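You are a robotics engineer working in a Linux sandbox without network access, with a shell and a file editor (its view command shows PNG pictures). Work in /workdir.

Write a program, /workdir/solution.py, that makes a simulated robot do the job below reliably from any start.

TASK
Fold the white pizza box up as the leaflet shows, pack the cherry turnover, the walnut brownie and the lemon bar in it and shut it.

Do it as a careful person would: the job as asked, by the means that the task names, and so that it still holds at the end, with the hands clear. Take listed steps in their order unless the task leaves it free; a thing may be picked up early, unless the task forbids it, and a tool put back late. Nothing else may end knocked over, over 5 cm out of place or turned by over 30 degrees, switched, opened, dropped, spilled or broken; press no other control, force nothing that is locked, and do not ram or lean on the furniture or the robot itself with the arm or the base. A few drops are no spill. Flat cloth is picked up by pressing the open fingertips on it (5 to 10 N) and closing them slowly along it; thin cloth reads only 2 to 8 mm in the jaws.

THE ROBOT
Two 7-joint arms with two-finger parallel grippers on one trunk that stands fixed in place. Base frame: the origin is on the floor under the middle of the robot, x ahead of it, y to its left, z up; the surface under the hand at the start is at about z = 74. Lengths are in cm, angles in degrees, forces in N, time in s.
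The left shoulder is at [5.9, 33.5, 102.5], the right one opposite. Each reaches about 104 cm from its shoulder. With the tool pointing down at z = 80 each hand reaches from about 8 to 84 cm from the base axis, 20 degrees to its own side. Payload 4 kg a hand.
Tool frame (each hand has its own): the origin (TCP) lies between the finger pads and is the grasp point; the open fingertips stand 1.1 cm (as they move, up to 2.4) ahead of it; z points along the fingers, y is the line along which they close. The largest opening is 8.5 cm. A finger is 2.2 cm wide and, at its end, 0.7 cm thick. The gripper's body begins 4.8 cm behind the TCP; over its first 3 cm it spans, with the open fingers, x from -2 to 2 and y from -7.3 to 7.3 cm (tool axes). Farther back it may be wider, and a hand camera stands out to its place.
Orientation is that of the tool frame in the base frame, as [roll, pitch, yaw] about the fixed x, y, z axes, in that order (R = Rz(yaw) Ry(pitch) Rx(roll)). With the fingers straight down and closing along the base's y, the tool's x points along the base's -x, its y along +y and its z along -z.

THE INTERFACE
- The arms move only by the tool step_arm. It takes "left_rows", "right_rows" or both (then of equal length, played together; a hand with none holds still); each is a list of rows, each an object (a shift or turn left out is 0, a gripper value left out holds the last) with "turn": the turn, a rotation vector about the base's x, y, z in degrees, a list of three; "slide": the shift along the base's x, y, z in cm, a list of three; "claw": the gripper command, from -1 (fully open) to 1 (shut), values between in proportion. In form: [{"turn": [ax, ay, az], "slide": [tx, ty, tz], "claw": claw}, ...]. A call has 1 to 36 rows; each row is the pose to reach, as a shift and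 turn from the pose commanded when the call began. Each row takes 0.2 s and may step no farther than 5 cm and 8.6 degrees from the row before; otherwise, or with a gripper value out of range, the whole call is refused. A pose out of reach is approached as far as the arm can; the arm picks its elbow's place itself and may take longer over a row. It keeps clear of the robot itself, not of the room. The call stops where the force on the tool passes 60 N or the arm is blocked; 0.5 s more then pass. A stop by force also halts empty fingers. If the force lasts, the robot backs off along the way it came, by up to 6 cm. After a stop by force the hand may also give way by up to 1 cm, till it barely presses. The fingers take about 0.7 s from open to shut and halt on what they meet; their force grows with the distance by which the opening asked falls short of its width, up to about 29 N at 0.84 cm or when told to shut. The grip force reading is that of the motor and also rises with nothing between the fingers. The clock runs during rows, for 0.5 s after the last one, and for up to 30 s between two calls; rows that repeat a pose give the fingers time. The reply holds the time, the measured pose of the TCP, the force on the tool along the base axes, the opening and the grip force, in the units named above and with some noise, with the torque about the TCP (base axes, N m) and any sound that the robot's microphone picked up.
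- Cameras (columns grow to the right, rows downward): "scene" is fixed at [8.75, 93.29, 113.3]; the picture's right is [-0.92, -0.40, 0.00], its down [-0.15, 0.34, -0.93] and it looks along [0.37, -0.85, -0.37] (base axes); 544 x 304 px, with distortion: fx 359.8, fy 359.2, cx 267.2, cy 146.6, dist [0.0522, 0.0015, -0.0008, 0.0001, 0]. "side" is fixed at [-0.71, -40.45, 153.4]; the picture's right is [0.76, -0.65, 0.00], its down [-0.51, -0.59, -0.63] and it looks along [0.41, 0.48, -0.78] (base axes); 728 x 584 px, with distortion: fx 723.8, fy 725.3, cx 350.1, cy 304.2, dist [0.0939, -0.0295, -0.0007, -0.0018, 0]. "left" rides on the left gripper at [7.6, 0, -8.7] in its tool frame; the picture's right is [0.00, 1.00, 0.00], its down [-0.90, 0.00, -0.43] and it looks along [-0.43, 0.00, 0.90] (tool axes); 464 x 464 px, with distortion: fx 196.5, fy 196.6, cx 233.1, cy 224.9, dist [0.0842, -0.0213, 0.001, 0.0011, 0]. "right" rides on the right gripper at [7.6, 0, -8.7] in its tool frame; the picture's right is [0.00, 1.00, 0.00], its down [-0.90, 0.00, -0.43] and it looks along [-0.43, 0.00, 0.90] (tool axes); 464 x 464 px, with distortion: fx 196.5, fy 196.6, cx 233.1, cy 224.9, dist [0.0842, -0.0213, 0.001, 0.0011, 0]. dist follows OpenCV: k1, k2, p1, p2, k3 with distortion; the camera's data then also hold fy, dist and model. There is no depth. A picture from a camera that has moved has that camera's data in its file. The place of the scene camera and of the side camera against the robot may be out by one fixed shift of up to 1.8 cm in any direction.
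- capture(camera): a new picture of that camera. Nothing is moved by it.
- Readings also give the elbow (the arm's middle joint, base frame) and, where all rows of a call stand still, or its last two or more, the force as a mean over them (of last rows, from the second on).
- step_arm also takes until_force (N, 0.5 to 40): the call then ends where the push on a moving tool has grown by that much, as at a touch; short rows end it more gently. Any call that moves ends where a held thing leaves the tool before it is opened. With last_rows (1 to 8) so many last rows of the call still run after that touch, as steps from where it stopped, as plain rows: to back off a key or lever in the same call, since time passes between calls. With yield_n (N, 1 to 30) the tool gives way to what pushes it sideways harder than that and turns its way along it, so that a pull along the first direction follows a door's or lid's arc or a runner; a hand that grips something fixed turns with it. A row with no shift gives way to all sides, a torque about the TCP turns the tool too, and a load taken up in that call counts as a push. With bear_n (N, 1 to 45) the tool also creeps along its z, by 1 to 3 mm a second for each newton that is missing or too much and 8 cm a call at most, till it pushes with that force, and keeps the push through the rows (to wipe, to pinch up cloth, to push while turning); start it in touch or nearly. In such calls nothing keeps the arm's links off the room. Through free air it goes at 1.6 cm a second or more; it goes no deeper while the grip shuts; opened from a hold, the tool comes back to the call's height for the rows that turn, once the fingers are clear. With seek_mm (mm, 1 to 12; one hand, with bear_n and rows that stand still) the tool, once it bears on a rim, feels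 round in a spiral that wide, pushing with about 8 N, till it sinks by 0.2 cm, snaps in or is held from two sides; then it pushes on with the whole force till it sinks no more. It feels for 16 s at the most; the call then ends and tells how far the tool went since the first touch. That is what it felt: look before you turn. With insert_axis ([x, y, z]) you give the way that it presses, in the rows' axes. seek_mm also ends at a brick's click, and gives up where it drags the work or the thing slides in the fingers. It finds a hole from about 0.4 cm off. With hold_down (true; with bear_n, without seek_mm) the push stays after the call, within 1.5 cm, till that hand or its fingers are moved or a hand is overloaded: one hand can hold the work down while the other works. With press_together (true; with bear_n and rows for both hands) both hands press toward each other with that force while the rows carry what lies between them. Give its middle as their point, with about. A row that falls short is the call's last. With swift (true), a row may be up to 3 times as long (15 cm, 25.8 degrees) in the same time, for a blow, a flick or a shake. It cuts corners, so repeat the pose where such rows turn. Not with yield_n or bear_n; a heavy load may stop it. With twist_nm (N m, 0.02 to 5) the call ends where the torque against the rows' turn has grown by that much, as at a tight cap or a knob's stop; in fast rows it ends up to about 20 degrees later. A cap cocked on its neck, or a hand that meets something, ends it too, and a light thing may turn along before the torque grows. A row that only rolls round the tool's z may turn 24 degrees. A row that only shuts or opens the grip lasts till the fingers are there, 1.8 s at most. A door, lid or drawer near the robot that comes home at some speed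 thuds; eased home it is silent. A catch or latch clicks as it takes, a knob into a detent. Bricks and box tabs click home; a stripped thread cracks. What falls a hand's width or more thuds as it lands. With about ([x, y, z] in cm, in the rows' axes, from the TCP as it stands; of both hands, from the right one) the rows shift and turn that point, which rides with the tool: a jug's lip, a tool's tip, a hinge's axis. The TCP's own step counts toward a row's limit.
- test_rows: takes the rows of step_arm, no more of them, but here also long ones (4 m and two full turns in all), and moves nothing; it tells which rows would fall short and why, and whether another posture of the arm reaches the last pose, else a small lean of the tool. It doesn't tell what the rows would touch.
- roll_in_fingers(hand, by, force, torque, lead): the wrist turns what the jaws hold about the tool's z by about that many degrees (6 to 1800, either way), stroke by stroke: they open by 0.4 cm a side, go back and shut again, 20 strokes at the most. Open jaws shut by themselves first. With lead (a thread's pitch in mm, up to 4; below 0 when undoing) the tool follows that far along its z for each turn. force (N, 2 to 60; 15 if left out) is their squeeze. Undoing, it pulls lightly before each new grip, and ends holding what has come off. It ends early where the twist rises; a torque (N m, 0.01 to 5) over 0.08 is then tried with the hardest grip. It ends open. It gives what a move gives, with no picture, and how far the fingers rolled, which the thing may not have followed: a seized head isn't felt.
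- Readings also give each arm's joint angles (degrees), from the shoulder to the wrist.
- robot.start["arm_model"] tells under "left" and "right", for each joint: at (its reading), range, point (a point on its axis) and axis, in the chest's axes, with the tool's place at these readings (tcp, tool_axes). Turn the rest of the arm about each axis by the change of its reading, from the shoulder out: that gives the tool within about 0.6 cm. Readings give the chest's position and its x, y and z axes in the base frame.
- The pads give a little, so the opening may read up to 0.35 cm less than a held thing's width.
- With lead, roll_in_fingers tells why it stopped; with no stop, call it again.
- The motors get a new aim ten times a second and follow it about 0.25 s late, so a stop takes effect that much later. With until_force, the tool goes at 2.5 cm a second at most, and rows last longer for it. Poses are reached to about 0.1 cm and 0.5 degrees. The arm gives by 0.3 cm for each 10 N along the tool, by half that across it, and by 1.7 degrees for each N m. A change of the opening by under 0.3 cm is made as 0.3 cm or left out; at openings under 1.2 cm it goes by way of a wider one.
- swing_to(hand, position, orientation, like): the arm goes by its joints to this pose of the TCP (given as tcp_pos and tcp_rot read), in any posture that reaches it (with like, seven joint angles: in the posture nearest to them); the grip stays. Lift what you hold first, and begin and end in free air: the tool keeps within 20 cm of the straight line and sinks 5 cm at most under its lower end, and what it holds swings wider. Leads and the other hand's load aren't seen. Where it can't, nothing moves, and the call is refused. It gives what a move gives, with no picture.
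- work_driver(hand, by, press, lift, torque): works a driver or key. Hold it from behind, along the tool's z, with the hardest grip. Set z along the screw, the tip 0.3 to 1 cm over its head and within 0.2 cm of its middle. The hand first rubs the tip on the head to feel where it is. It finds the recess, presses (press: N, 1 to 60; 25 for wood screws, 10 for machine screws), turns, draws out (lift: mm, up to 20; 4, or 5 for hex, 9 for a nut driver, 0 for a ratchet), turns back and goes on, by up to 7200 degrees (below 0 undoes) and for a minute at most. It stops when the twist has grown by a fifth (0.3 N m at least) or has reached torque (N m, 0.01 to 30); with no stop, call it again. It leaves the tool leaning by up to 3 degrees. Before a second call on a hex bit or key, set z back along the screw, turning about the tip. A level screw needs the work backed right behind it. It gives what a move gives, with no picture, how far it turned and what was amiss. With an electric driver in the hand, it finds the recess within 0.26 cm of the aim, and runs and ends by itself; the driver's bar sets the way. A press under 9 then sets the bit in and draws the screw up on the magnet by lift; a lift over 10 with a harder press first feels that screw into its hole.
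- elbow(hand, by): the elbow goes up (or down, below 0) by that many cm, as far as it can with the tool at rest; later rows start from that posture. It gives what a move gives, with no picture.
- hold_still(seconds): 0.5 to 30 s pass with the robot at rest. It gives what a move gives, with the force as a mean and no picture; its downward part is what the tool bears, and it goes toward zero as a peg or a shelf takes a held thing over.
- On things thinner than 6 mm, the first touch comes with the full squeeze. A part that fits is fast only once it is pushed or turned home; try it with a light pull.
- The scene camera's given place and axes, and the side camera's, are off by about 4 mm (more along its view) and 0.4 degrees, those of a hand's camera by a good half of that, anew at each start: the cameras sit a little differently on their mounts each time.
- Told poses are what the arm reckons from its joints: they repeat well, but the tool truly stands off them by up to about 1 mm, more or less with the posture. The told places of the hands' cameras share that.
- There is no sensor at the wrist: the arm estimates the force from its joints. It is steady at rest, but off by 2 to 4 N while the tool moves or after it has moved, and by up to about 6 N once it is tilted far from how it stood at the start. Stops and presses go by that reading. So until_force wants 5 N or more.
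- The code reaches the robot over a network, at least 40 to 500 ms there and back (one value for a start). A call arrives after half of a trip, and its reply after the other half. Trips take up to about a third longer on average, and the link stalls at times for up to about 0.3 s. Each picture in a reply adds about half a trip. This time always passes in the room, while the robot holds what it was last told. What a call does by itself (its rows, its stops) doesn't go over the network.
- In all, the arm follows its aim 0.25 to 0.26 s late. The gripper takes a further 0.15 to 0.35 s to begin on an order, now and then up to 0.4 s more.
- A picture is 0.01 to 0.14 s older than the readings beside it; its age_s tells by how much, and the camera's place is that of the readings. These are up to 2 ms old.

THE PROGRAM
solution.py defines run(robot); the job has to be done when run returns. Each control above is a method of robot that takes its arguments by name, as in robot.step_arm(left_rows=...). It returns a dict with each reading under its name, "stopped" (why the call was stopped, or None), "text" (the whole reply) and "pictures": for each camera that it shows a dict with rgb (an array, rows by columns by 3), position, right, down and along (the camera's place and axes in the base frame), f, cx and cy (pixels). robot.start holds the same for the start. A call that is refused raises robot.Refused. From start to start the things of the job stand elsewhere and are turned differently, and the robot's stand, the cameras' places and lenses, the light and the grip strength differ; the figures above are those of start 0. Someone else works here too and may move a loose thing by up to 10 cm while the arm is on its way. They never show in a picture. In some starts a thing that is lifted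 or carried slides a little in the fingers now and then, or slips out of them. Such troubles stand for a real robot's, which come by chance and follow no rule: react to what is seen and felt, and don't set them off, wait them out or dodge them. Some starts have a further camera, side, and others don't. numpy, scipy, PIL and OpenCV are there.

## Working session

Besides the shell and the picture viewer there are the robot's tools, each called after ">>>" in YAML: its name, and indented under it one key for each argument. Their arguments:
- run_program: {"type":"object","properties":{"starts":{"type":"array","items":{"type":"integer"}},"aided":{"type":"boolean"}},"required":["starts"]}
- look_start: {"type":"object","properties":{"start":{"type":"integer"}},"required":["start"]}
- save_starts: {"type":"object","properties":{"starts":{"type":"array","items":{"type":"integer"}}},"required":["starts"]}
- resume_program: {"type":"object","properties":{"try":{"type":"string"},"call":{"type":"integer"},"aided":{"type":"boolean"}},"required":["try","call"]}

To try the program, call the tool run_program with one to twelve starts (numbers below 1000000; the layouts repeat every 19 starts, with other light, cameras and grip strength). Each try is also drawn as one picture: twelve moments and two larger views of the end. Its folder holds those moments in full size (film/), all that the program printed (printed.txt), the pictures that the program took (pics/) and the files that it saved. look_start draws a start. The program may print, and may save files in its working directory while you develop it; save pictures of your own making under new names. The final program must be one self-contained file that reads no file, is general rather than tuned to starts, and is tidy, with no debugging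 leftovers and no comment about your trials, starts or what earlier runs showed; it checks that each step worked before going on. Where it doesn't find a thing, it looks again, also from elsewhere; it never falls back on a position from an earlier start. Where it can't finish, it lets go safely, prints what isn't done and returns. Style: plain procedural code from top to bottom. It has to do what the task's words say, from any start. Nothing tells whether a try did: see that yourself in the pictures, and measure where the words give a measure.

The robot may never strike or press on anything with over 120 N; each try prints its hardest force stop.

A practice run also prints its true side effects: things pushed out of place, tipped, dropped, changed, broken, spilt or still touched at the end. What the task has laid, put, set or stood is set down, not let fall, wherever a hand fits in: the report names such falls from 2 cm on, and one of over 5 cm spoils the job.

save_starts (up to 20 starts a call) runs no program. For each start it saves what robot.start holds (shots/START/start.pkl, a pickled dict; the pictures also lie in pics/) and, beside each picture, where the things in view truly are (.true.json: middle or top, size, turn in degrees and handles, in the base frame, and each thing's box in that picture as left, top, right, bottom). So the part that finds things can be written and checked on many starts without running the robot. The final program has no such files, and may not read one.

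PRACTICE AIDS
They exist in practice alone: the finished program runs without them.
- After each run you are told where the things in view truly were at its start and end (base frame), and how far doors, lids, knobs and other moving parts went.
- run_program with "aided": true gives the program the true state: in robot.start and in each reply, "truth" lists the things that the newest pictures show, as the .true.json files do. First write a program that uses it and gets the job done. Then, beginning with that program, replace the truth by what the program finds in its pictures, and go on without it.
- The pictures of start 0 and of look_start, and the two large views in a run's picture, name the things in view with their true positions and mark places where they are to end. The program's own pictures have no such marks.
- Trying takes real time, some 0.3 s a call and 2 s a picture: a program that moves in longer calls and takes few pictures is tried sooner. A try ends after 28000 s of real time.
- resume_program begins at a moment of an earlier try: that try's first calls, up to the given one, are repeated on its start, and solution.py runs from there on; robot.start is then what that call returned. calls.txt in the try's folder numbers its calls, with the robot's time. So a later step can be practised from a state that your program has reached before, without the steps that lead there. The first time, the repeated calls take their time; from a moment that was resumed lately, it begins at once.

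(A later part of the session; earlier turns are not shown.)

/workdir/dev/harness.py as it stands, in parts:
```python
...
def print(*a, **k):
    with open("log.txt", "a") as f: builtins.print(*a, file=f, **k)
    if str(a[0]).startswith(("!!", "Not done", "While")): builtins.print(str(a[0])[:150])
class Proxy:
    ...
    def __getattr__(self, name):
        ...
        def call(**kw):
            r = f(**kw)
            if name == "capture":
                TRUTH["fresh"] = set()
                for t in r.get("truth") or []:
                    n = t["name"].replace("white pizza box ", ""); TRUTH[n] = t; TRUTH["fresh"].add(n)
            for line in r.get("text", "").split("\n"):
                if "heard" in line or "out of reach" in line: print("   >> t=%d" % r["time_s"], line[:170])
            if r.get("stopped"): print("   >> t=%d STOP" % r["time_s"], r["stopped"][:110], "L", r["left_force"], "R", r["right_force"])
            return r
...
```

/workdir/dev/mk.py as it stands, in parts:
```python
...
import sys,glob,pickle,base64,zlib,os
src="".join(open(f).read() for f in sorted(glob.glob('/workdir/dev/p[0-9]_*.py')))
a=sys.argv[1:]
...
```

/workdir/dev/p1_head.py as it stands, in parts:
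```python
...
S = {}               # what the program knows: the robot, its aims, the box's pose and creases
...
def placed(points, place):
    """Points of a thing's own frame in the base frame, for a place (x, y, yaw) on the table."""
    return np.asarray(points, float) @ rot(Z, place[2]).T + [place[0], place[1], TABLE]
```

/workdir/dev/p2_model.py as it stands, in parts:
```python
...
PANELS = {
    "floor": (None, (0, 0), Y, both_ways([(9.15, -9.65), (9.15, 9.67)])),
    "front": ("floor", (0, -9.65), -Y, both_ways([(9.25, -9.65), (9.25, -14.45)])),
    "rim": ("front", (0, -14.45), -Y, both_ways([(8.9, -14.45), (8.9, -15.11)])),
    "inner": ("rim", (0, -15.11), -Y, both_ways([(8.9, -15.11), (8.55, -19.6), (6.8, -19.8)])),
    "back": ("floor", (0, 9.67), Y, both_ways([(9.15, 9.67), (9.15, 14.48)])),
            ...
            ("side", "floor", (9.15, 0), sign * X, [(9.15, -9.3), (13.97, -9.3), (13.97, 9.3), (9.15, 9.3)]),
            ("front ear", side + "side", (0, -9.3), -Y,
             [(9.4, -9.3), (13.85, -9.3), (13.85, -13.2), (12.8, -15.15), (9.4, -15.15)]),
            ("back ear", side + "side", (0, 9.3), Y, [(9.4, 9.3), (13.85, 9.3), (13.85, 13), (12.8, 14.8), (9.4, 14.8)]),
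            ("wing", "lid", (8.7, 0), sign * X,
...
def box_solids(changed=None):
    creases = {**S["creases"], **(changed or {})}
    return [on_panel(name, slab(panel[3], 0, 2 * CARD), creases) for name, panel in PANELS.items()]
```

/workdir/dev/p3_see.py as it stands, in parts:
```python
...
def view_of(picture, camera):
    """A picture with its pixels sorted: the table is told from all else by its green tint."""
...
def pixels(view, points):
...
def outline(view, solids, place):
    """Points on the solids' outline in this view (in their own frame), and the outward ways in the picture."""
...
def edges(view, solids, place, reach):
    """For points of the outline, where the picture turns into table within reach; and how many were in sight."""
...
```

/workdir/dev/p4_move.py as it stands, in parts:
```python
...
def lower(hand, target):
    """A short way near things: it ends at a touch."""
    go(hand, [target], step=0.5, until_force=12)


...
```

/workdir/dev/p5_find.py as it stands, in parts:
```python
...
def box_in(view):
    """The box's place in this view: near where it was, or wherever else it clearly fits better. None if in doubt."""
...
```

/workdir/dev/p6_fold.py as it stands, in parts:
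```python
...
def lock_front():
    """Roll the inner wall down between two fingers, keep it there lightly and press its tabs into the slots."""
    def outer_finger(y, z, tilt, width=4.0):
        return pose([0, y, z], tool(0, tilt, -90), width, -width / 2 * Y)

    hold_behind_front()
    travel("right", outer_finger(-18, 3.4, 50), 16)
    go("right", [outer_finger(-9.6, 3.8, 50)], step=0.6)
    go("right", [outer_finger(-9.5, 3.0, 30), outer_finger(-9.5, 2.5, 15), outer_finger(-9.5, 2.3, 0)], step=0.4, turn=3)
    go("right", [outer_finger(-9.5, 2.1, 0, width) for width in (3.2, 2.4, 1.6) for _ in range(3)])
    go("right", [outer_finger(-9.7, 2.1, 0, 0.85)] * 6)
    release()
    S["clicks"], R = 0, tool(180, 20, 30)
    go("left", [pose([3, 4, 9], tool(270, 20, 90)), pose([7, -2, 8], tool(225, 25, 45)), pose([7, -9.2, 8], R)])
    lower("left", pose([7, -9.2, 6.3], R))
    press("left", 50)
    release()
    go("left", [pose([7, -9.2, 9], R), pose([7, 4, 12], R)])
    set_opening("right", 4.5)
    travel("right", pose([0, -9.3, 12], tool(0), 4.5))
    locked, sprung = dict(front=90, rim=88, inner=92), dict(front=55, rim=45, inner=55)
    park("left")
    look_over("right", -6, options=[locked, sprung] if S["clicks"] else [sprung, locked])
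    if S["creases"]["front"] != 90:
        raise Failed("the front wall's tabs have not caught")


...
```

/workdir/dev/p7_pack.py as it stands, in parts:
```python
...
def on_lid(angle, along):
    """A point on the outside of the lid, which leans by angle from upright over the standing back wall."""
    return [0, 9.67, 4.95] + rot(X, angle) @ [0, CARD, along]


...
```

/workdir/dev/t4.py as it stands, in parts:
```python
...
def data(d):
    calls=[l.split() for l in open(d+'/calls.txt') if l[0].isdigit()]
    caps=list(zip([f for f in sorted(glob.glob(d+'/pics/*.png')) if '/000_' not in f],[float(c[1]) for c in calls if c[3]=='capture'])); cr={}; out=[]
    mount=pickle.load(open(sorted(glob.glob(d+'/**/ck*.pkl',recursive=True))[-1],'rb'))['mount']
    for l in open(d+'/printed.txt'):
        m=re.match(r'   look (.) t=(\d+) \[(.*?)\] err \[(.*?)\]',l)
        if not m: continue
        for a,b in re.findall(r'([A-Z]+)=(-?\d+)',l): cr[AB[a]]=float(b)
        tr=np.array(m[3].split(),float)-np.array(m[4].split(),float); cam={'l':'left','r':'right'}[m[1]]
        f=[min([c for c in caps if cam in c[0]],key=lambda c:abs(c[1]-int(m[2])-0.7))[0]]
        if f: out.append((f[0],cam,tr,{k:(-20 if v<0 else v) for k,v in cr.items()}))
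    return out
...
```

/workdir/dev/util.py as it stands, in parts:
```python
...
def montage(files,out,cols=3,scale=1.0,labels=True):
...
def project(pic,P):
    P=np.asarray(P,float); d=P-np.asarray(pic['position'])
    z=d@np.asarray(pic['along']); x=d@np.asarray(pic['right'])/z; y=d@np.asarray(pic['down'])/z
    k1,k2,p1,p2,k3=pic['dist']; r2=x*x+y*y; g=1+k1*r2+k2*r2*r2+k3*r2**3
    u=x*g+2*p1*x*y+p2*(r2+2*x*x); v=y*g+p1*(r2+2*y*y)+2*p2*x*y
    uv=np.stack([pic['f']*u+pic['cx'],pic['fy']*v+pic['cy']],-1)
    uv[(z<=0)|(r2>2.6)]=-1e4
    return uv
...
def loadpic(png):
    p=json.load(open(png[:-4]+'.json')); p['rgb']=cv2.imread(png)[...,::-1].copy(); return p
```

```bash
cd /workdir; rm dev/extra.py
sed -n '/== 2/,$p' runs/034_start16/log.txt | cut -c1-200 | head -40; echo ......; sed -n '/== 9/,$p' runs/034_start7/log.txt | cut -c1-200 | head -50
```

```text
== 2 folding the far side t=128.3
   place [46.  9.  0.] edge 31.5
   look r t=141 [45.03 13.42  0.03] err [ 0.03 -0.18  0.03] moved 0.2 85/0.83 LBE=-28 LFE=-28 LS=91
   look r t=155 [46.04  9.08 -0.08] err [ 0.04 -0.12 -0.08] moved 0.1 83/0.82 LBE=-28 LFE=-28 LS=90
   look r t=166 [45.94  9.26  0.18] err [-0.06  0.06  0.18] moved 0.3 112/0.73,112/0.73 LBE=-28 LFE=-28 LS=90
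   press r [ 0.1 -2.1 36.4] [0.27 0.63 2.25] [-3.95 -0.    0.45]
   look l t=181 [46.09  9.04  0.22] err [ 0.09 -0.16  0.22] moved 0.3 97/0.88 LBE=-28 LFE=-28 LS=90
   lift [ 1.   32.93 -0.19  1.01] held 0.74
   look l t=244 [44.7   9.25 -1.95] err [-1.2  -0.05 -2.2 ] moved 1.9 58/0.31,41/0.26,82/0.35,86/0.37,124/0.50,125/0.51 LBE=-28 LFE=-27 LS=90 RBE=-13 RFE=-13 RS=88
!! While folding the far side: the box has slid from under the hand. t=244 ['fold_far_side', 'fold_panel', 'hover']
   peek t=244 [45.9, 9.3, 74.1] 0.0 LBE=-28 LFE=-27 LS=90 RBE=-13 RFE=-13 RS=88 []
   place None edge 31.5
   look r t=268 [45.84  9.25  0.5 ] err [-0.06 -0.05  0.5 ] moved 1.7 108/0.66,108/0.66 LBE=-28 LFE=-27 LS=90 RBE=-13 RFE=-13 RS=88
   look r t=271 [45.81  9.28  0.56] err [-0.09 -0.02  0.56] moved 0.1 106/0.64,106/0.64 LBE=-28 LFE=-27 LS=90 RBE=-13 RFE=-13 RS=88
   press r [-0.5 -0.7 36.3] [0.36 0.72 2.29] [-4.02 -0.05  0.46]
   look failed ['35/0.27', '9/0.06', '92/0.42', '68/0.33', '98/0.41', '98/0.41']
!! While folding the far side: the box is not to be seen. t=294 ['fold_far_side', 'fold_panel', 'raise_panel', 'hover', 'look', 'look']
   peek t=294 [45.9, 9.3, 74.1] 0.0 LBE=-27 LFE=-27 LS=90 RBE=-13 RFE=-13 RS=88 []
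   place None edge 31.5
   look r t=318 [45.78  9.23  0.49] err [-0.02  0.03  0.49] moved 0.1 109/0.66,109/0.66 LBE=-27 LFE=-27 LS=90 RBE=-13 RFE=-13 RS=88
   press r [-1.2 -0.2 35.7] [0.37 0.7  2.28] [-4.01 -0.02  0.46]
   look failed ['39/0.30', '9/0.06', '92/0.41', '67/0.32', '105/0.44', '104/0.44']
!! While folding the far side: the box is not to be seen. t=340 ['fold_far_side', 'fold_panel', 'raise_panel', 'hover', 'look', 'look']
   peek t=340 [45.8, 9.2, 74.1] 0.0 LBE=-27 LFE=-27 LS=90 RBE=-13 RFE=-13 RS=88 []
Not done
......
== 9 folding the flap t=747.9
   look r t=764 [47.95  9.17 -0.92] err [-0.25  0.07 -0.67] moved 0.1 134/0.97 IW=91 LBE=94 LLW=87 LS=90 RBE=94 RLW=86 RS=89 WT=88
   press r [-0.8 -2.6 30.7] [0.51 0.77 2.85] [-0.03 19.46  0.3 ]
   look l t=785 [47.87  9.2  -0.81] err [-0.33  0.1  -0.57] moved 0.1 76/0.99 IW=91 LBE=94 LLW=87 LS=90 RBE=94 RLW=86 RS=89 WT=88
   lift [ 1.   34.7  -0.04  0.94] held 0.82
   look l t=838 [47.89  7.3  -0.72] err [-0.41 -1.7  -0.72] moved 1.9 97/0.73,97/0.73 IW=91 LBE=94 LLW=87 LS=90 LF=82 RBE=94 RLW=86 RS=89 WT=88
!! While folding the flap: the box has slid from under the hand. t=838 ['fold_flap', 'fold_panel', 'hover']
   peek t=838 [48.3, 9.0, 74.2] 0.0 IW=91 LBE=94 LLW=87 LS=90 LF=82 RBE=94 RLW=86 RS=89 WT=88 []
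   look r t=862 [48.01  9.06 -0.72] err [-0.29  0.06 -0.72] moved 1.8 137/0.99 IW=91 LBE=94 LLW=87 LS=90 LF=82 RBE=94 RLW=86 RS=89 WT=88
   look r t=865 [48.01  9.03 -0.69] err [-0.29  0.03 -0.69] moved 0.0 134/0.98 IW=91 LBE=94 LLW=87 LS=90 LF=82 RBE=94 RLW=86 RS=89 WT=88
   press r [ 0.6 -1.6 29.3] [0.5  0.8  2.85] [-0.04 19.44  0.25]
   look l t=879 [47.94  9.2  -0.76] err [-0.36  0.2  -0.76] moved 0.2 55/0.57,25/0.45 IW=91 LBE=94 LLW=87 LS=90 LF=82 RBE=94 RLW=86 RS=89 WT=88
   lift [ 0.   34.7  -0.06  1.28] held 0.05
   look l t=899 [47.88  9.2  -0.85] err [-0.42  0.2  -0.85] moved 0.1 55/0.59,25/0.46 IW=91 LBE=94 LLW=87 LS=90 LF=82 RBE=94 RLW=86 RS=89 WT=88
   lift [ 0.   34.7  -0.1   1.24] held 0.05
   look l t=919 [47.92  9.15 -0.82] err [-0.38  0.15 -0.82] moved 0.1 50/0.53,21/0.27 IW=91 LBE=94 LLW=87 LS=89 LF=82 RBE=94 RLW=86 RS=89 WT=88
   lift [ 0.   34.7  -0.08  1.35] held 0.02
   look l t=939 [47.93  9.13 -0.71] err [-0.37  0.13 -0.71] moved 0.0 52/0.57,0/0.00 IW=91 LBE=94 LLW=87 LS=89 LF=82 RBE=94 RLW=86 RS=89 WT=88
   lift [ 0.   34.7  -0.06  1.35] held 0.03
   look l t=993 [47.89  7.2  -0.78] err [-0.41 -1.8  -0.78] moved 1.9 93/0.72,92/0.71 IW=91 LBE=94 LLW=87 LS=89 LF=83 RBE=94 RLW=86 RS=89 WT=88
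!! While folding the flap: the box has slid from under the hand. t=993 ['fold_flap', 'fold_panel', 'hover']
   peek t=993 [48.3, 9.0, 74.2] 0.0 IW=91 LBE=94 LLW=87 LS=89 LF=83 RBE=94 RLW=86 RS=89 WT=88 []
   look r t=1017 [48.05  8.94 -0.64] err [-0.25 -0.06 -0.64] moved 1.8 139/1.00 IW=91 LBE=94 LLW=87 LS=89 LF=83 RBE=94 RLW=86 RS=89 WT=88
   look r t=1020 [48.03  8.95 -0.64] err [-0.27 -0.05 -0.64] moved 0.0 135/0.99 IW=91 LBE=94 LLW=87 LS=89 LF=83 RBE=94 RLW=86 RS=89 WT=88
   press r [ 3.3 -1.2 30.5] [0.56 0.77 2.84] [-0.06 19.39  0.25]
   look l t=1034 [47.97  9.03 -0.51] err [-0.33  0.03 -0.51] moved 0.1 57/0.58,25/0.46 IW=91 LBE=94 LLW=87 LS=89 LF=83 RBE=94 RLW=86 RS=89 WT=88
   lift [ 0.   34.7  -0.08  1.22] held 0.00
   look l t=1054 [47.92  9.07 -0.7 ] err [-0.38  0.07 -0.7 ] moved 0.1 57/0.57,25/0.46 IW=91 LBE=94 LLW=87 LS=89 LF=83 RBE=94 RLW=86 RS=89 WT=88
   lift [ 0.   34.7  -0.08  1.29] held 0.04
   look l t=1074 [47.89  9.09 -0.8 ] err [-0.41  0.09 -0.8 ] moved 0.1 56/0.58,25/0.46 IW=91 LBE=94 LLW=87 LS=89 LF=83 RBE=94 RLW=86 RS=89 WT=88
   lift [ 0.   34.7  -0.07  1.35] held 0.02
   look l t=1095 [47.91  9.11 -0.75] err [-0.39  0.11 -0.75] moved 0.0 56/0.59,25/0.46 IW=91 LBE=94 LLW=87 LS=89 LF=83 RBE=94 RLW=86 RS=89 WT=88
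   lift [ 0.   34.7  -0.09  1.35] held 0.03
   look l t=1148 [47.9   7.09 -0.68] err [-0.3  -1.91 -0.44] moved 2.0 92/0.70,93/0.70 IW=92 LBE=94 LLW=87 LS=89 LF=83 RBE=94 RLW=86 RS=89 WT=88
!! While folding the flap: the box has slid from under the hand. t=1148 ['fold_flap', 'fold_panel', 'hover']
   peek t=1148 [48.2, 9.0, 74.2] 0.0 IW=92 LBE=94 LLW=87 LS=89 LF=83 RBE=94 RLW=86 RS=89 WT=88 []
Not done
```

```bash
cd /workdir; sed -n '/== 5/,$p' runs/034_start13/log.txt | cut -c1-200 | head -45; echo ......; sed -n '/== 13/,$p' runs/034_start1/log.txt | cut -c1-200 | head -30; cat dev/t5.py | head -40
```

```text
== 5 raising the front wall t=451.4
   look r t=454 [45.73 26.78  1.43] err [ 0.13 -0.32 -0.27] moved 0.1 88/0.88 LBE=94 LFE=82 LS=86 RBE=96 RFE=81 RS=84
   lift [ 1.   29.42  0.16  0.79] held 0.41
   look r t=484 [45.62 26.53  4.66] err [ 0.02 -0.57  2.96] moved 1.7 50/0.82 FW=49 IW=4 LBE=94 LFE=82 LS=84 RBE=96 RFE=82 RS=84 WT=30
!! While raising the front wall: the box has slid from under the hand. t=484 ['raise_front', 'hover']
   peek t=484 [45.6, 27.1, 74.1] 2.0 FW=49 IW=4 LBE=94 LFE=82 LS=84 RBE=96 RFE=82 RS=84 WT=30 []
   look l t=505 [45.56 27.28  1.69] err [-0.04  0.18 -0.  ] moved 1.6 115/0.97 FW=49 IW=4 LBE=94 LFE=82 LS=84 RBE=96 RFE=82 RS=84 WT=30
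   look l t=507 [45.57 27.28  1.76] err [-0.03  0.18  0.06] moved 0.0 116/0.98 FW=49 IW=4 LBE=94 LFE=82 LS=84 RBE=96 RFE=82 RS=84 WT=30
   press l [ 0.7 -0.3 35.7] [ 0.41 -0.01  1.4 ] [0.01 4.93 0.56]
   look r t=524 [45.78 26.88  1.67] err [ 0.18 -0.22 -0.03] moved 0.5 25/1.00,84/0.91 FW=49 IW=4 LBE=94 LFE=82 LS=84 RBE=96 RFE=82 RS=84 WT=30
   lift [ 0.   29.42 -0.04  1.18] held 0.00
   look r t=551 [45.78 26.84  1.69] err [ 0.18 -0.26 -0.01] moved 0.0 24/1.00,83/0.91 FW=49 IW=4 LBE=94 LFE=82 LS=84 RBE=96 RFE=82 RS=84 WT=30
   lift [ 0.   29.42 -0.    1.19] held 0.02
   look r t=579 [45.8  26.83  1.65] err [ 0.2  -0.27 -0.05] moved 0.0 24/1.00,83/0.92 FW=49 IW=4 LBE=94 LFE=82 LS=84 RBE=96 RFE=82 RS=84 WT=30
   lift [ 0.   29.42 -0.01  1.29] held 0.03
   look r t=607 [45.79 26.85  1.7 ] err [ 0.19 -0.25 -0.  ] moved 0.0 25/0.93,82/0.91 FW=49 IW=4 LBE=94 LFE=82 LS=84 RBE=96 RFE=82 RS=84 WT=30
   lift [ 0.   29.42 -0.05  1.35] held 0.01
   look r t=641 [45.62 26.52  4.16] err [ 0.02 -0.58  2.46] moved 1.4 52/0.88 FW=49 IW=4 LBE=94 LFE=83 LS=86 RBE=96 RFE=83 RS=85 WT=34
== 6 locking the front wall t=642.9
   >> t=664 STOP stopped in row 3 (right hand): the held thing left the tool; the commanded pose is now the measured one L [-1.2, 0.0, 5.1] R [1.1, -1.2, 4.0]
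   >> t=667 STOP stopped in row 6 (right hand): the held thing left the tool; the commanded pose is now the measured one L [-0.7, -0.1, 4.6] R [1.5, -0.7, -1.7]
   press l [ 4.8  2.1 47.5] [ 0.83 -0.18  2.65] [ 6.85 -8.58  4.49]
   look r t=697 [45.65 25.87  4.29] err [ 0.05 -0.23  0.29] moved 0.7 175/0.98 FW=52 IW=40 LBE=94 LFE=88 LS=90 RBE=96 RFE=86 RS=88 WT=56
!! While locking the front wall: the front wall's tabs have not caught. t=697 ['lock_front']
   peek t=697 [45.6, 26.1, 74.2] 4.0 FW=52 IW=40 LBE=94 LFE=88 LS=90 RBE=96 RFE=86 RS=88 WT=56 []
   look l t=717 [45.56 26.15  4.27] err [-0.04  0.05  0.13] moved 0.3 115/0.98 FW=52 IW=40 LBE=94 LFE=88 LS=90 RBE=96 RFE=86 RS=88 WT=56
   press l [ 1.   0.2 34.3] [0.53 0.04 1.41] [0.06 4.98 0.59]
   press l [ 0.  -0.4 48.5] [ 0.73 -0.39  2.75] [ 6.87 -9.16  5.24]
   look r t=768 [45.48 25.61  4.63] err [ 0.08 -0.19  0.63] moved 0.6 175/0.99 FW=52 IW=41 LBE=94 LFE=87 LS=90 RBE=96 RFE=86 RS=88 WT=56
!! While locking the front wall: the front wall's tabs have not caught. t=768 ['lock_front']
   peek t=768 [45.4, 25.8, 74.1] 4.0 FW=52 IW=41 LBE=94 LFE=87 LS=90 RBE=96 RFE=86 RS=88 WT=56 []
   look l t=787 [45.38 25.88  4.53] err [-0.02  0.08  0.17] moved 0.3 115/0.98 FW=52 IW=41 LBE=94 LFE=87 LS=90 RBE=96 RFE=86 RS=88 WT=56
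   press l [ 1.1  1.3 35.6] [0.58 0.05 1.42] [0.07 4.99 0.57]
   press l [-1.  -0.2 48.5] [ 0.77 -0.38  2.68] [ 6.92 -9.15  5.26]
   look r t=838 [45.36 25.32  5.16] err [ 0.06 -0.18  0.16] moved 0.7 172/0.99 FW=52 IW=42 LBE=94 LFE=87 LS=89 RBE=96 RFE=86 RS=88 WT=56
!! While locking the front wall: the front wall's tabs have not caught. t=838 ['lock_front']
   peek t=838 [45.3, 25.5, 74.1] 5.0 FW=52 IW=42 LBE=94 LFE=87 LS=89 RBE=96 RFE=86 RS=88 WT=56 []
Not done
......
== 13 shutting the lid t=1129.0
   look r t=1134 [44.1   8.08 -0.07] err [ 0.1   0.08 -0.07] moved 0.2 126/0.85 FW=89 IW=88 LBE=94 LFE=90 LLW=88 LS=90 LF=80 RBE=93 RFE=90 RS=89 WT=91
   place [42.  8.  0.] edge 21.5
   look r t=1144 [44.08  8.04  0.22] err [0.08 0.04 0.22] moved 0.2 98/0.94 FW=89 IW=88 LBE=94 LFE=90 LS=90 LF=80 RBE=93 RFE=90 RS=89 WT=91
   look r t=1158 [42.06  8.02 -0.07] err [ 0.06  0.02 -0.07] moved 0.1 99/1.00 FW=89 IW=88 LBE=94 LFE=90 LS=90 LF=80 RBE=93 RFE=90 RS=89 WT=91
   look r t=1167 [41.98  8.04 -0.  ] err [-0.02  0.04 -0.  ] moved 0.1 93/0.62,93/0.62 FW=89 IW=88 LBE=94 LFE=90 LS=90 LF=80 RBE=93 RFE=90 RS=89 WT=91
   look r t=1213 [42.05  8.04 -0.28] err [ 0.05  0.04 -0.28] moved 0.2 104/0.70,104/0.70 FW=89 IW=90 LBE=94 LFE=90 LS=90 RBE=93 RFE=90 RS=89 WT=89
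   look r t=1269 [42.07  8.02 -0.29] err [ 0.07  0.02 -0.29] moved 0.0 125/0.84 FW=89 IW=90 LBE=94 LFE=90 LLW=88 LS=90 LF=80 RBE=93 RFE=90 RS=89 WT=89
!! While shutting the lid: the lid does not stay down. t=1269 ['shut_lid']
   peek t=1269 [42.0, 8.0, 74.1] 0.0 FW=89 IW=90 LBE=94 LFE=90 LLW=88 LS=90 LF=80 RBE=93 RFE=90 RS=89 WT=89 [('c', [42.1, 4.1, 75.3], 0), ('w', [45.5, 11.4, 75.2], 0), ('l', [38.7, 11.5, 75.3], 0)]
   look r t=1283 [42.05  8.04 -0.33] err [ 0.05  0.04 -0.33] moved 0.0 126/0.86 FW=89 IW=90 LBE=94 LFE=90 LLW=88 LS=90 LF=80 RBE=93 RFE=90 RS=89 WT=89
   place [42.  8.  0.] edge 21.5
   look r t=1292 [42.04  8.02 -0.09] err [ 0.04  0.02 -0.09] moved 0.1 102/1.00 FW=89 IW=90 LBE=94 LFE=90 LS=90 LF=80 RBE=93 RFE=90 RS=89 WT=89
   look r t=1307 [42.06  8.02 -0.07] err [ 0.06  0.02 -0.07] moved 0.1 100/1.00 FW=89 IW=90 LBE=94 LFE=90 LS=90 LF=80 RBE=93 RFE=90 RS=89 WT=89
   look r t=1315 [42.02  7.99  0.01] err [ 0.02 -0.01  0.01] moved 0.1 96/0.63,96/0.63 FW=89 IW=90 LBE=94 LFE=90 LS=90 LF=80 RBE=93 RFE=90 RS=89 WT=89
   look r t=1357 [41.97  8.1   0.07] err [ 0.07  0.1  -0.17] moved 0.1 105/0.71,107/0.71 FW=89 IW=92 LBE=94 LFE=90 LS=90 RBE=93 RFE=90 RS=89 WT=88
   look r t=1413 [41.96  8.14  0.17] err [0.06 0.14 0.17] moved 0.1 125/0.84 FW=89 IW=92 LBE=94 LFE=90 LLW=88 LS=90 LF=80 RBE=93 RFE=90 RS=89 WT=88
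!! While shutting the lid: the lid does not stay down. t=1413 ['shut_lid']
   peek t=1413 [41.9, 8.0, 74.1] 0.0 FW=89 IW=92 LBE=94 LFE=90 LLW=88 LS=90 LF=80 RBE=93 RFE=90 RS=89 WT=88 [('c', [42.0, 4.1, 75.3], 0), ('w', [45.4, 11.5, 75.2], 0), ('l', [38.6, 11.5, 75.3], 0)]
   look r t=1428 [41.94  8.13 -0.02] err [ 0.04  0.13 -0.02] moved 0.1 127/0.86 FW=89 IW=92 LBE=94 LFE=90 LLW=88 LS=90 LF=80 RBE=93 RFE=90 RS=89 WT=88
   place None edge 21.5
   look r t=1431 [41.91  8.04  0.25] err [0.01 0.04 0.25] moved 0.2 94/0.63,95/0.63 FW=89 IW=92 LBE=94 LFE=90 LS=90 LF=80 RBE=93 RFE=90 RS=89 WT=88
   look r t=1474 [41.86  8.13  0.04] err [ 0.06  0.03 -0.21] moved 0.1 108/0.71,108/0.71 FW=89 IW=93 LBE=94 LFE=90 LS=90 RBE=93 RFE=90 RS=89 WT=86
   look r t=1530 [41.85  8.1   0.11] err [ 0.05 -0.    0.11] moved 0.1 125/0.86 FW=89 IW=93 LBE=94 LFE=90 LLW=88 LS=90 LF=80 RBE=93 RFE=90 RS=89 WT=86
!! While shutting the lid: the lid does not stay down. t=1530 ['shut_lid']
   peek t=1530 [41.8, 8.1, 74.1] 0.0 FW=89 IW=93 LBE=94 LFE=90 LLW=88 LS=90 LF=80 RBE=93 RFE=90 RS=89 WT=86 [('c', [41.9, 4.1, 75.3], 0), ('w', [45.3, 11.5, 75.2], 0), ('l', [38.5, 11.5, 75.3], 0)]
Not done
import sys; sys.path.insert(0,'dev')
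exec(open('dev/t2.py').read().split("if __name__")[0]); exec(open('dev/p4_move.py').read()+open('dev/p5_find.py').read())
S.update(pickle.load(open(glob.glob('runs/033_start2/**/ck13.pkl',recursive=True)[0],'rb')))
S['packed']={}
def look_over(*a,**k): return view_of(loadpic(F),'right')
for F,pk in (('runs/033_start2/pics/402_right.png',{}),('runs/033_start2/pics/402_right.png',{'cherry turnover':(0,-3.6,0)}),('runs/033_start2/pics/433_right.png',{'cherry turnover':(0,-3.6,0),'walnut brownie':(3.3,3.3,90)})):
    S['packed']=pk; print(food_in_box())
S['packed']['lemon bar']=(-3.4,3.3,90); print(food_in_box())
```

```bash
cd /workdir; cat > dev/ds.py <<'EOF'
import sys,glob,pickle,json,os; sys.path.insert(0,'/workdir/dev')
from util import *
for f in sorted(glob.glob('/workdir/dev/p[1-7]_*.py')): exec(open(f).read())
np.set_printoptions(precision=2, suppress=True, linewidth=200)
def items(run):
    pics=[(f,json.load(open(f[:-4]+'.json'))) for f in sorted(glob.glob(run+'/pics/*_left.png')+glob.glob(run+'/pics/*_right.png'))]
    times={l.split()[0]:float(l.split()[1]) for l in open(run+'/calls.txt') if l[0].isdigit()}
    used=0; out=[]
    for vf in sorted(glob.glob(run+'/view*.pkl')):
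        v=pickle.load(open(vf,'rb'))
        for k in range(used,len(pics)):
            f,j=pics[k]
            if f.endswith(v['camera']+'.png') and np.allclose(j['position'],v['position'],atol=0.011):
                used=k+1; v['file']=f; v['t']=times.get(str(int(os.path.basename(f).split('_')[0])),0); out.append(v); break
    return out
def true_box(v):
    T=v['truth']; b=T.get('white pizza box')
    if not b: return None
    yaw=b['yaw']
    if 'lid' in T and abs(T['lid']['now'])<2 and abs(T.get('back wall',{'now':0})['now'])<2:
        d=np.subtract(T['lid']['centre'],b['centre']); yaw=np.degrees(np.arctan2(-d[0],d[1]))
    return np.r_[b['centre'][:2],yaw]
def load(v):
    S.update(box=np.array(v['box'],float),creases=dict(v['creases']),mount=v['mount'],edge=v['edge'])
    return view_of(loadpic(v['file']),v['camera'])
NAMES={'front wall':'front','wall top':'rim','inner wall':'inner','back wall':'back','lid':'lid','lid flap':'flap'}
for a,b in (('left','near'),('right','far')): NAMES.update({a+' side':b+' side',a+' front ear':b+' front ear',a+' back ear':b+' back ear',a+' lid wing':b+' wing'})
def true_creases(v): return {NAMES[n]:t['now'] for n,t in v['truth'].items() if n in NAMES}
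def draw(view,place,reach=0.9,k=2):
    im=cv2.resize(view['rgb'][...,::-1].copy(),None,fx=k,fy=k,interpolation=cv2.INTER_CUBIC)
    pts,_=outline(view,box_solids(),place); m,_=edges(view,box_solids(),place,reach)
    for p in pixels(view,placed(pts,place)): cv2.circle(im,tuple(np.int32(np.clip((p+.5)*k,-99,9999))),1,(0,0,255),-1)
    for p in m[3]: cv2.circle(im,tuple(np.int32((p+.5)*k)),1,(255,0,0),-1)
    return im
EOF
cat > dev/t6.py <<'EOF'
exec(open('/workdir/dev/ds.py').read())
ims=[]
for run,t in (('034_start16',237),('034_start7',838),('034_start13',484),('034_start1',1134)):
    v=min(items('runs/'+run),key=lambda v:abs(v['t']-t)); view=load(v); S['creases'].update(true_creases(v)); print(v['file'],v['t'],true_box(v))
    ims.append(draw(view,true_box(v)))
montage(ims,'dev/a.png',2,0.85)
EOF
python3 dev/t6.py
```

```text
runs/034_start16/pics/086_right.png 231.4 [46.   9.2  0. ]
runs/034_start7/pics/301_left.png 844.0 [48.1   9.2   0.24]
runs/034_start13/pics/186_right.png 484.8 [45.6 27.1  1.7]
runs/034_start1/pics/489_right.png 1127.7 [44.  8.  0.]
```

View /workdir/dev/a.png

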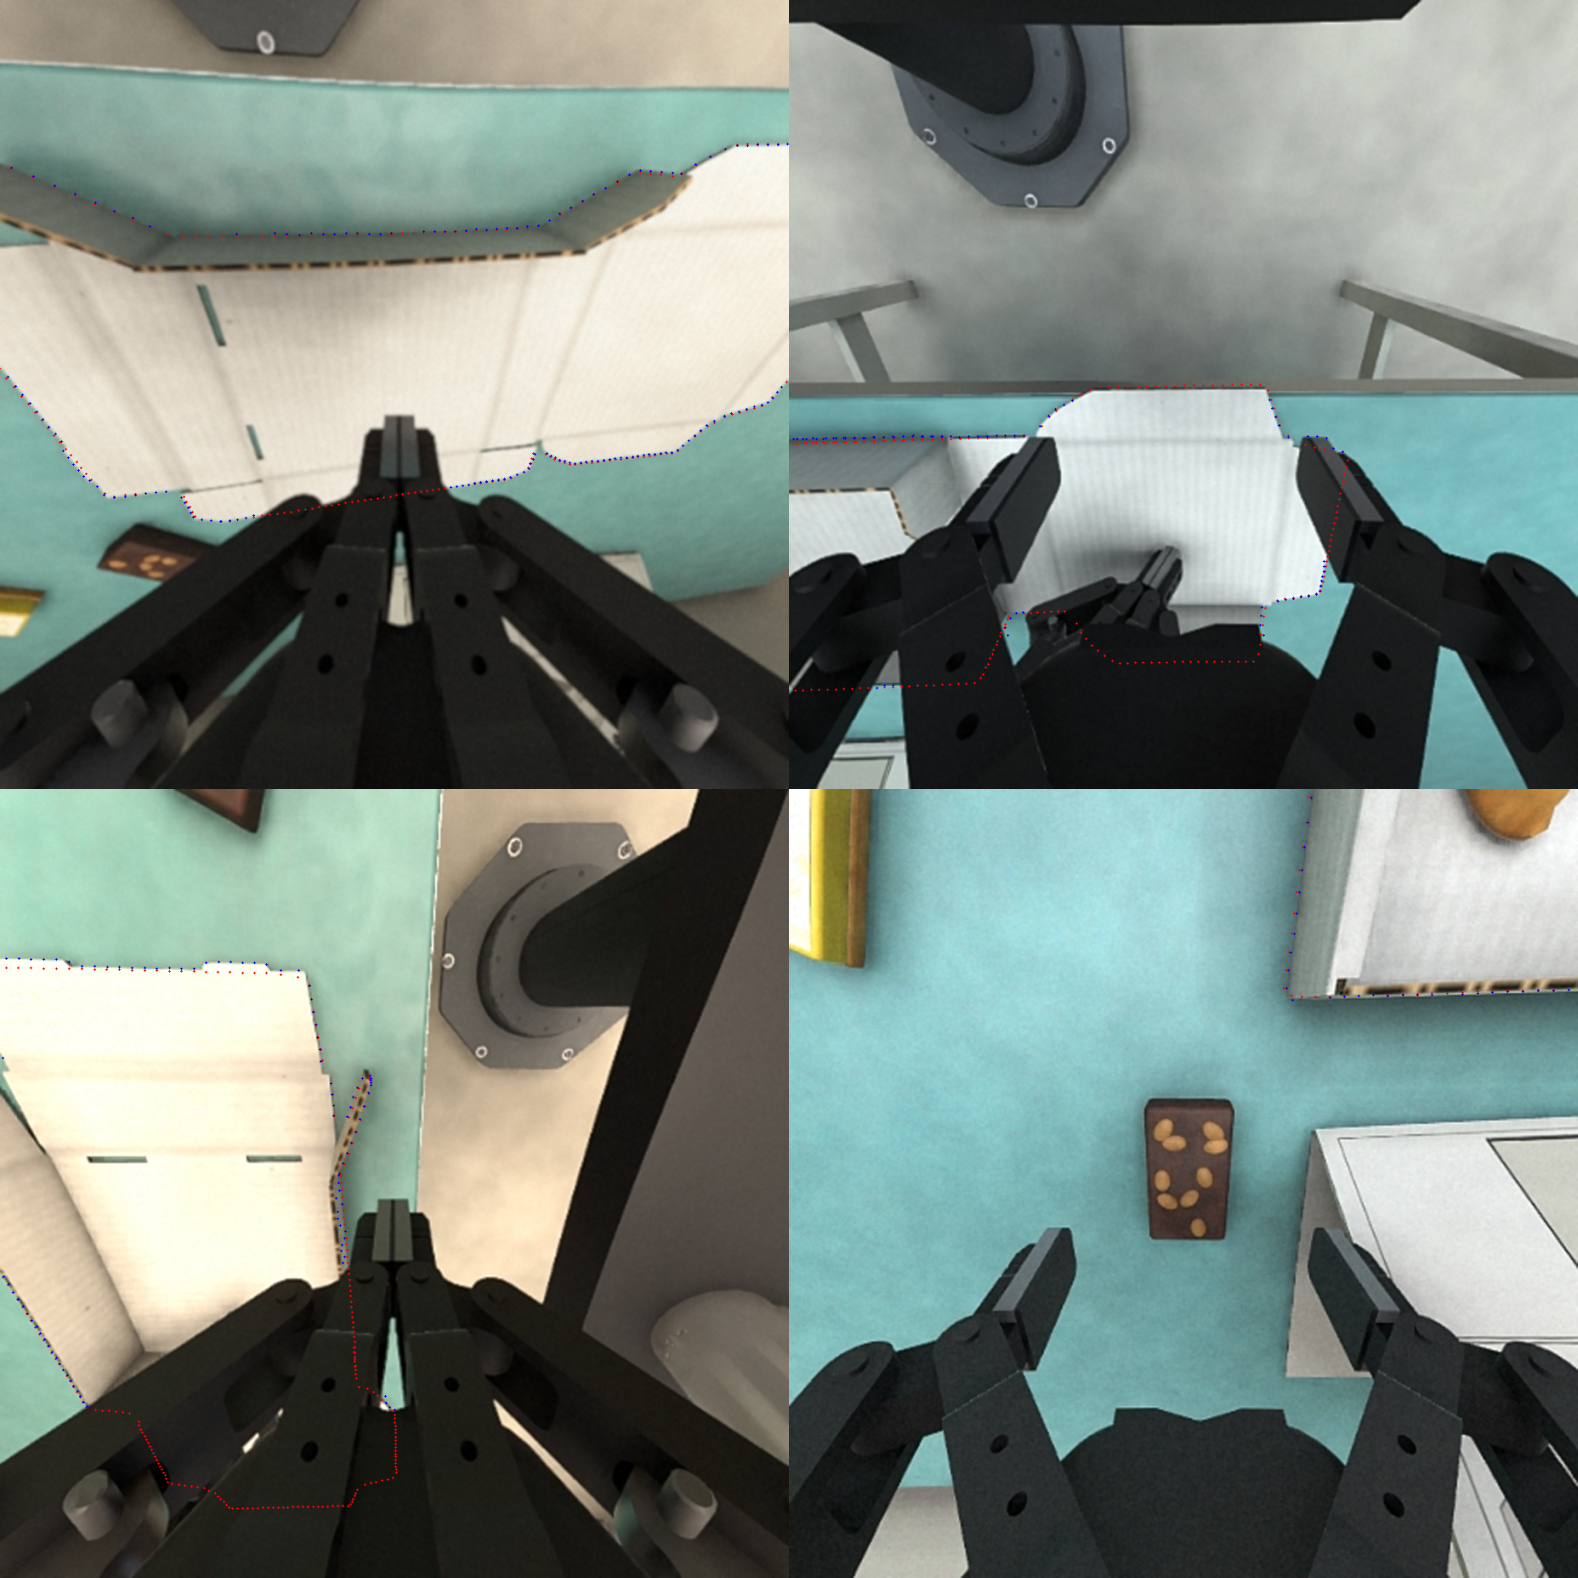

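```bash
cd /workdir; python3 - <<'EOF'
p='dev/ds.py'; s=open(p).read()
s=s.replace("""    times={l.split()[0]:float(l.split()[1]) for l in open(run+'/calls.txt') if l[0].isdigit()}
""","""    allp=[f for f in sorted(glob.glob(run+'/pics/*.png')) if not os.path.basename(f).startswith('000')]
    caps=[float(l.split()[1]) for l in open(run+'/calls.txt') if l[0].isdigit() and 'capture' in l]
    times=dict(zip(allp[::-1],caps[::-1]))
""").replace("times.get(str(int(os.path.basename(f).split('_')[0])),0)","times.get(f,0)")
open(p,'w').write(s)
EOF
python3 dev/t6.py; ls runs/034_start16/pics | grep png | wc -l; grep -c capture runs/034_start16/calls.txt
```

```text
runs/034_start16/pics/113_left.png 237.7 [45.9   9.3   0.24]
runs/034_start7/pics/345_left.png 838.9 [48.3  9.  -0. ]
runs/034_start13/pics/223_right.png 484.9 [45.6 27.1  1.7]
runs/034_start1/pics/542_right.png 1135.0 [44.  8.  0.]
32
28
```

View /workdir/dev/a.png

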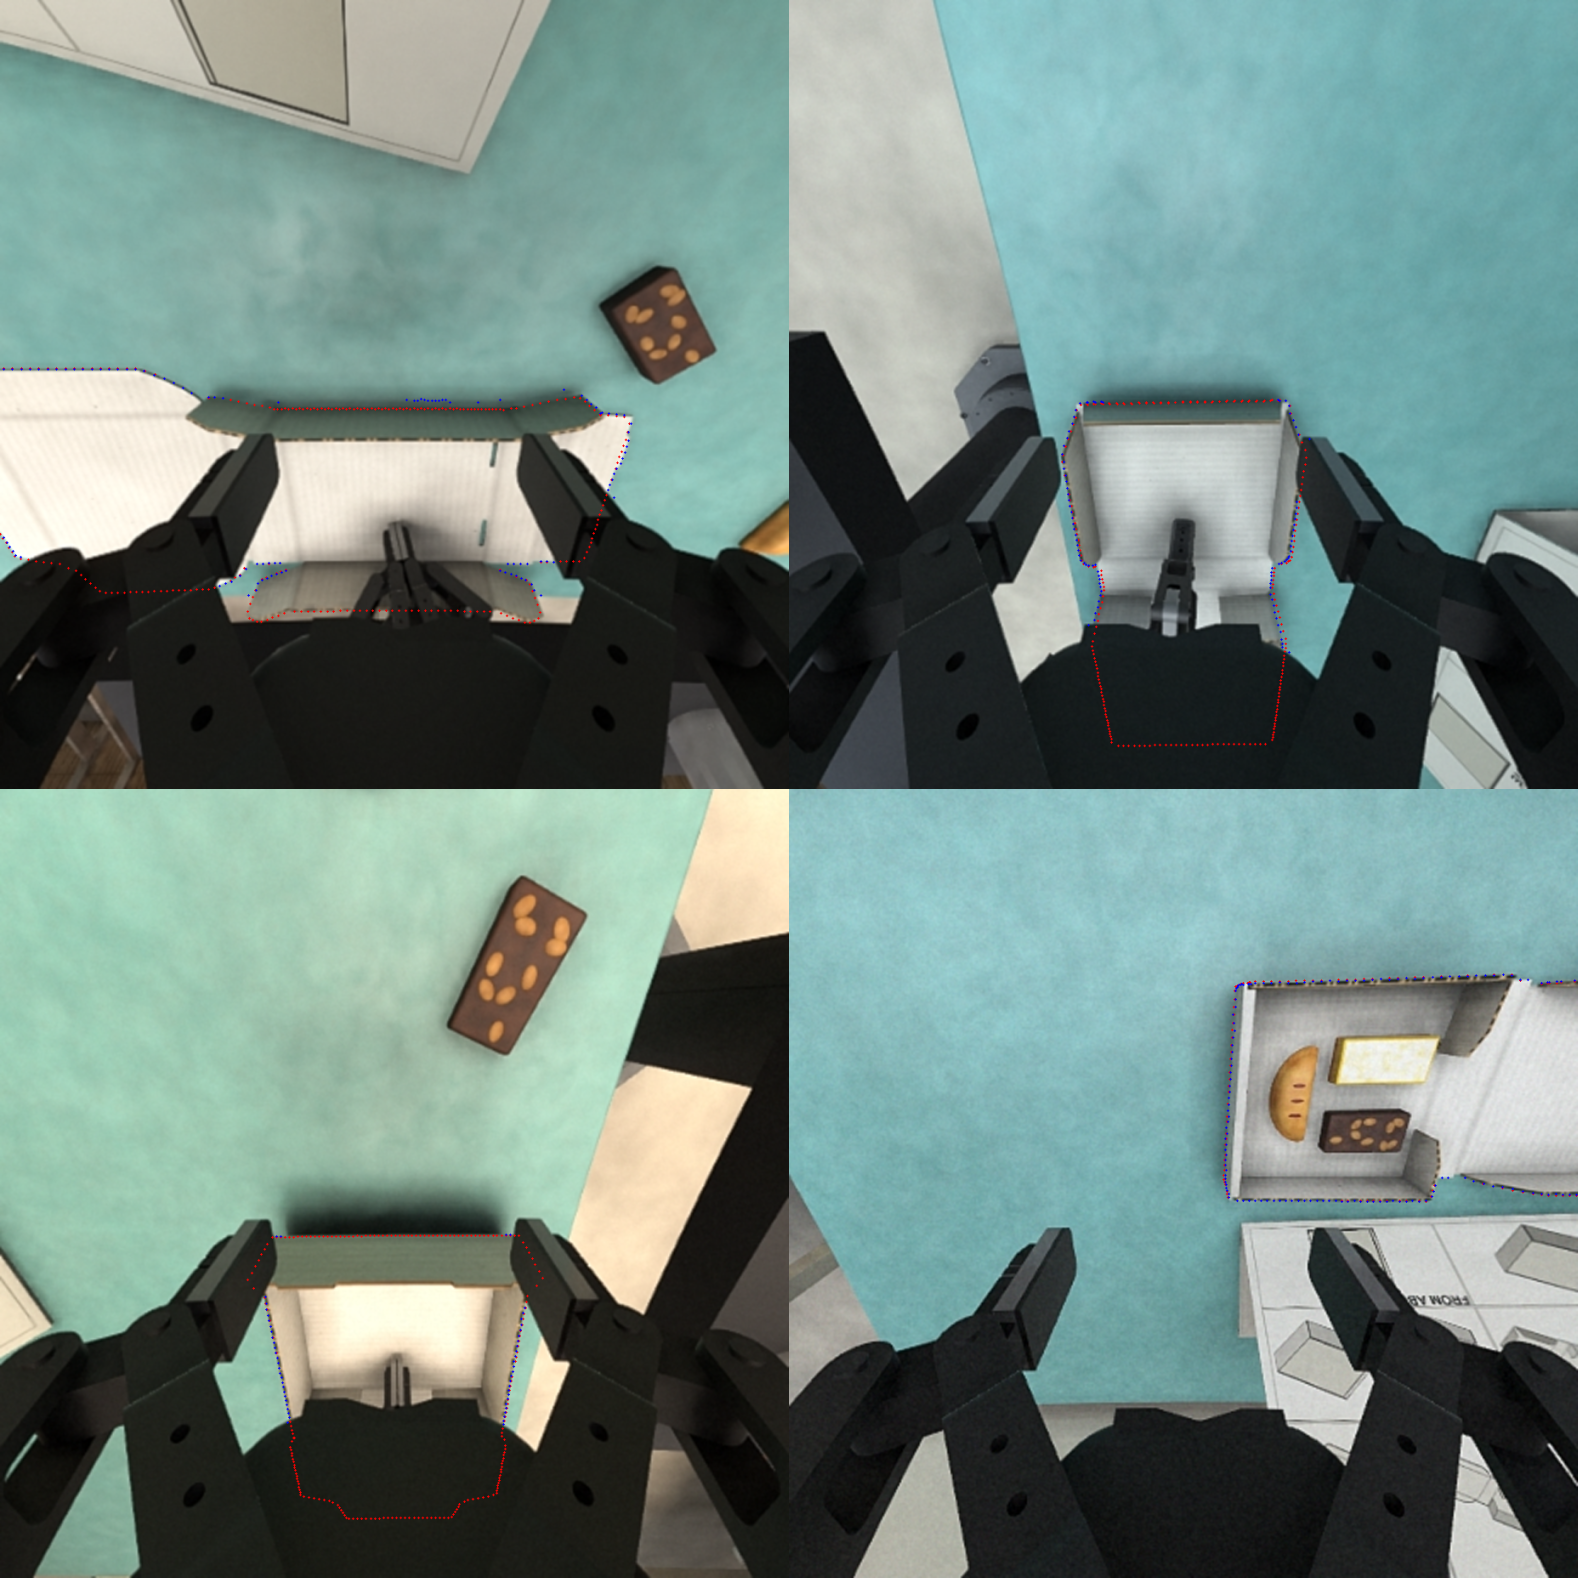

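```bash
cd /workdir; nproc; cat > dev/t7.py <<'EOF'
exec(open('/workdir/dev/ds.py').read())
import multiprocessing as mp,time
if len(sys.argv)>1: exec(open(sys.argv[1]).read())
NOM={'side':(0,35,89),'front ear':(-20,0,85),'back ear':(-20,0,96),'front':(0,50,90),'rim':(0,28,45,88),'inner':(0,10,55,92),'wing':(0,35,88),'flap':(0,35,82),'back':(0,34,60,88),'lid':(0,25,58,73,91)}
def nominal(v):
    c=dict(v['creases'])
    for n,a in true_creases(v).items():
        if abs(a-c[n])>22 or (c[n]==0 and abs(a)>10): c[n]=min(NOM[n.replace('near ','').replace('far ','')],key=lambda x:abs(x-a))
    return c
def err(p,t):
    ends=[[0,-12,0],[0,0,0],[0,28,0]]; return np.linalg.norm(placed(ends,p)-placed(ends,t),axis=1).max()
def job(a):
    k,v=a; view=load(v); S['creases']=nominal(v); t=true_box(v); rng=np.random.default_rng(k); out=[]
    for d,yw in ((0.25,0.4),(1.2,2),(6,15)):
        a=rng.uniform(0,6.28); S['box']=t+[d*np.cos(a),d*np.sin(a),yw*rng.uniform(-1,1)]
        p=box_in(view); out.append(np.nan if p is None else err(p,t))
    return out
V=[]
for run in sorted(glob.glob('runs/0[3-9]*_start*')):
    if not os.path.exists(run+'/view001.pkl') or run[5:8]=='035': continue
    seen=[]
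    for v in items(run):
        if true_box(v) is None or not v['mount'] or v['position'][1]<true_box(v)[1]-28: continue
        if v['creases']==dict.fromkeys(PANELS,0) and not v['edge']: continue
        key=np.r_[v['position'],list(v['creases'].values())]
        if any(np.abs(key-s).max()<1 for s in seen): continue
        seen.append(key); V.append(v)
t0=time.time()
with mp.Pool(os.cpu_count()) as P: R=np.array(P.map(job,list(enumerate(V))))
print(len(V),'views %.0fs'%(time.time()-t0))
for c,n in enumerate(('small','1.2cm','6cm')):
    r=R[:,c]; print(n,'None',np.isnan(r).sum(),'median %.2f'%np.nanmedian(r),'>0.6:',(r>0.6).sum(),'>1:',(r>1).sum(),'>2:',(r>2).sum())
for v,r in zip(V,R):
    if not r[0]<0.8 or r[2]>1.5: print(v['file'][5:],int(v['t']),r,(np.array(v['position'])-np.r_[true_box(v)[:2],74]).round(0))
EOF
python3 dev/t7.py
```

```text
2Traceback (most recent call last):
  File "/workdir/dev/t7.py", line 26, in <module>
    if any(np.abs(key-s).max()<1 for s in seen): continue
       ~~~^^^^^^^^^^^^^^^^^^^^^^^^^^^^^^^^^^^^^
  File "/workdir/dev/t7.py", line 26, in <genexpr>
    if any(np.abs(key-s).max()<1 for s in seen): continue
                  ~~~^~
ValueError: operands could not be broadcast together with shapes (17,) (15,) 
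```

```bash
cd /workdir; sed -i "s/list(v\['creases'\].values())\]/[v['creases'].get(n,0) for n in PANELS]]/; s/    c=dict(v\['creases'\])/    c={**dict.fromkeys(PANELS,0),**v['creases']}/" dev/t7.py; OMP_NUM_THREADS=1 python3 dev/t7.py
```

```text
204 views 93s
small None 13 median 0.25 >0.6: 10 >1: 6 >2: 0
1.2cm None 12 median 0.24 >0.6: 7 >1: 4 >2: 1
6cm None 44 median 0.24 >0.6: 7 >1: 5 >2: 3
033_start2/pics/372_right.png 839 [nan nan nan] [  1. -26.  18.]
034_start1/pics/173_right.png 360 [0.88 0.89  nan] [-13. -18.  21.]
034_start1/pics/415_right.png 923 [nan nan nan] [-20. -25.  17.]
034_start1/pics/452_right.png 986 [ nan 0.24  nan] [ 10. -14.  17.]
034_start13/pics/114_left.png 238 [nan nan nan] [24. -0. 25.]
034_start13/pics/158_left.png 332 [nan nan nan] [13. 18. 21.]
034_start13/pics/186_right.png 389 [1.13 1.15  nan] [-13. -19.  21.]
034_start13/pics/194_right.png 416 [ nan 0.42  nan] [ 13. -19.  21.]
034_start13/pics/197_right.png 421 [1.03 1.11  nan] [ 13. -19.  26.]
034_start13/pics/223_right.png 484 [0.4  0.38 4.5 ] [  1. -28.  24.]
034_start13/pics/306_right.png 641 [1.43 0.23  nan] [  1. -28.  24.]
034_start16/pics/113_left.png 237 [ nan  nan 2.97] [23. -0. 25.]
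034_start16/pics/116_left.png 241 [nan nan nan] [24. -0. 33.]
034_start16/pics/120_left.png 244 [1.66 1.66  nan] [23. -0. 41.]
034_start16/pics/146_left.png 287 [ nan  nan 4.15] [23.  0. 20.]
034_start16/pics/149_left.png 291 [nan nan nan] [23.  0. 28.]
034_start16/pics/153_left.png 294 [nan nan nan] [23.  0. 36.]
034_start4/pics/432_right.png 916 [nan nan nan] [ -1. -28.  17.]
034_start7/pics/168_right.png 365 [0.84 0.85  nan] [-13. -18.  21.]
034_start7/pics/176_right.png 394 [nan nan nan] [ 13. -19.  21.]
034_start7/pics/345_left.png 838 [1.79 0.58 1.79] [ 0. 46. 25.]
034_start7/pics/414_left.png 993 [1.89 0.57 1.89] [ 0. 46. 25.]
```

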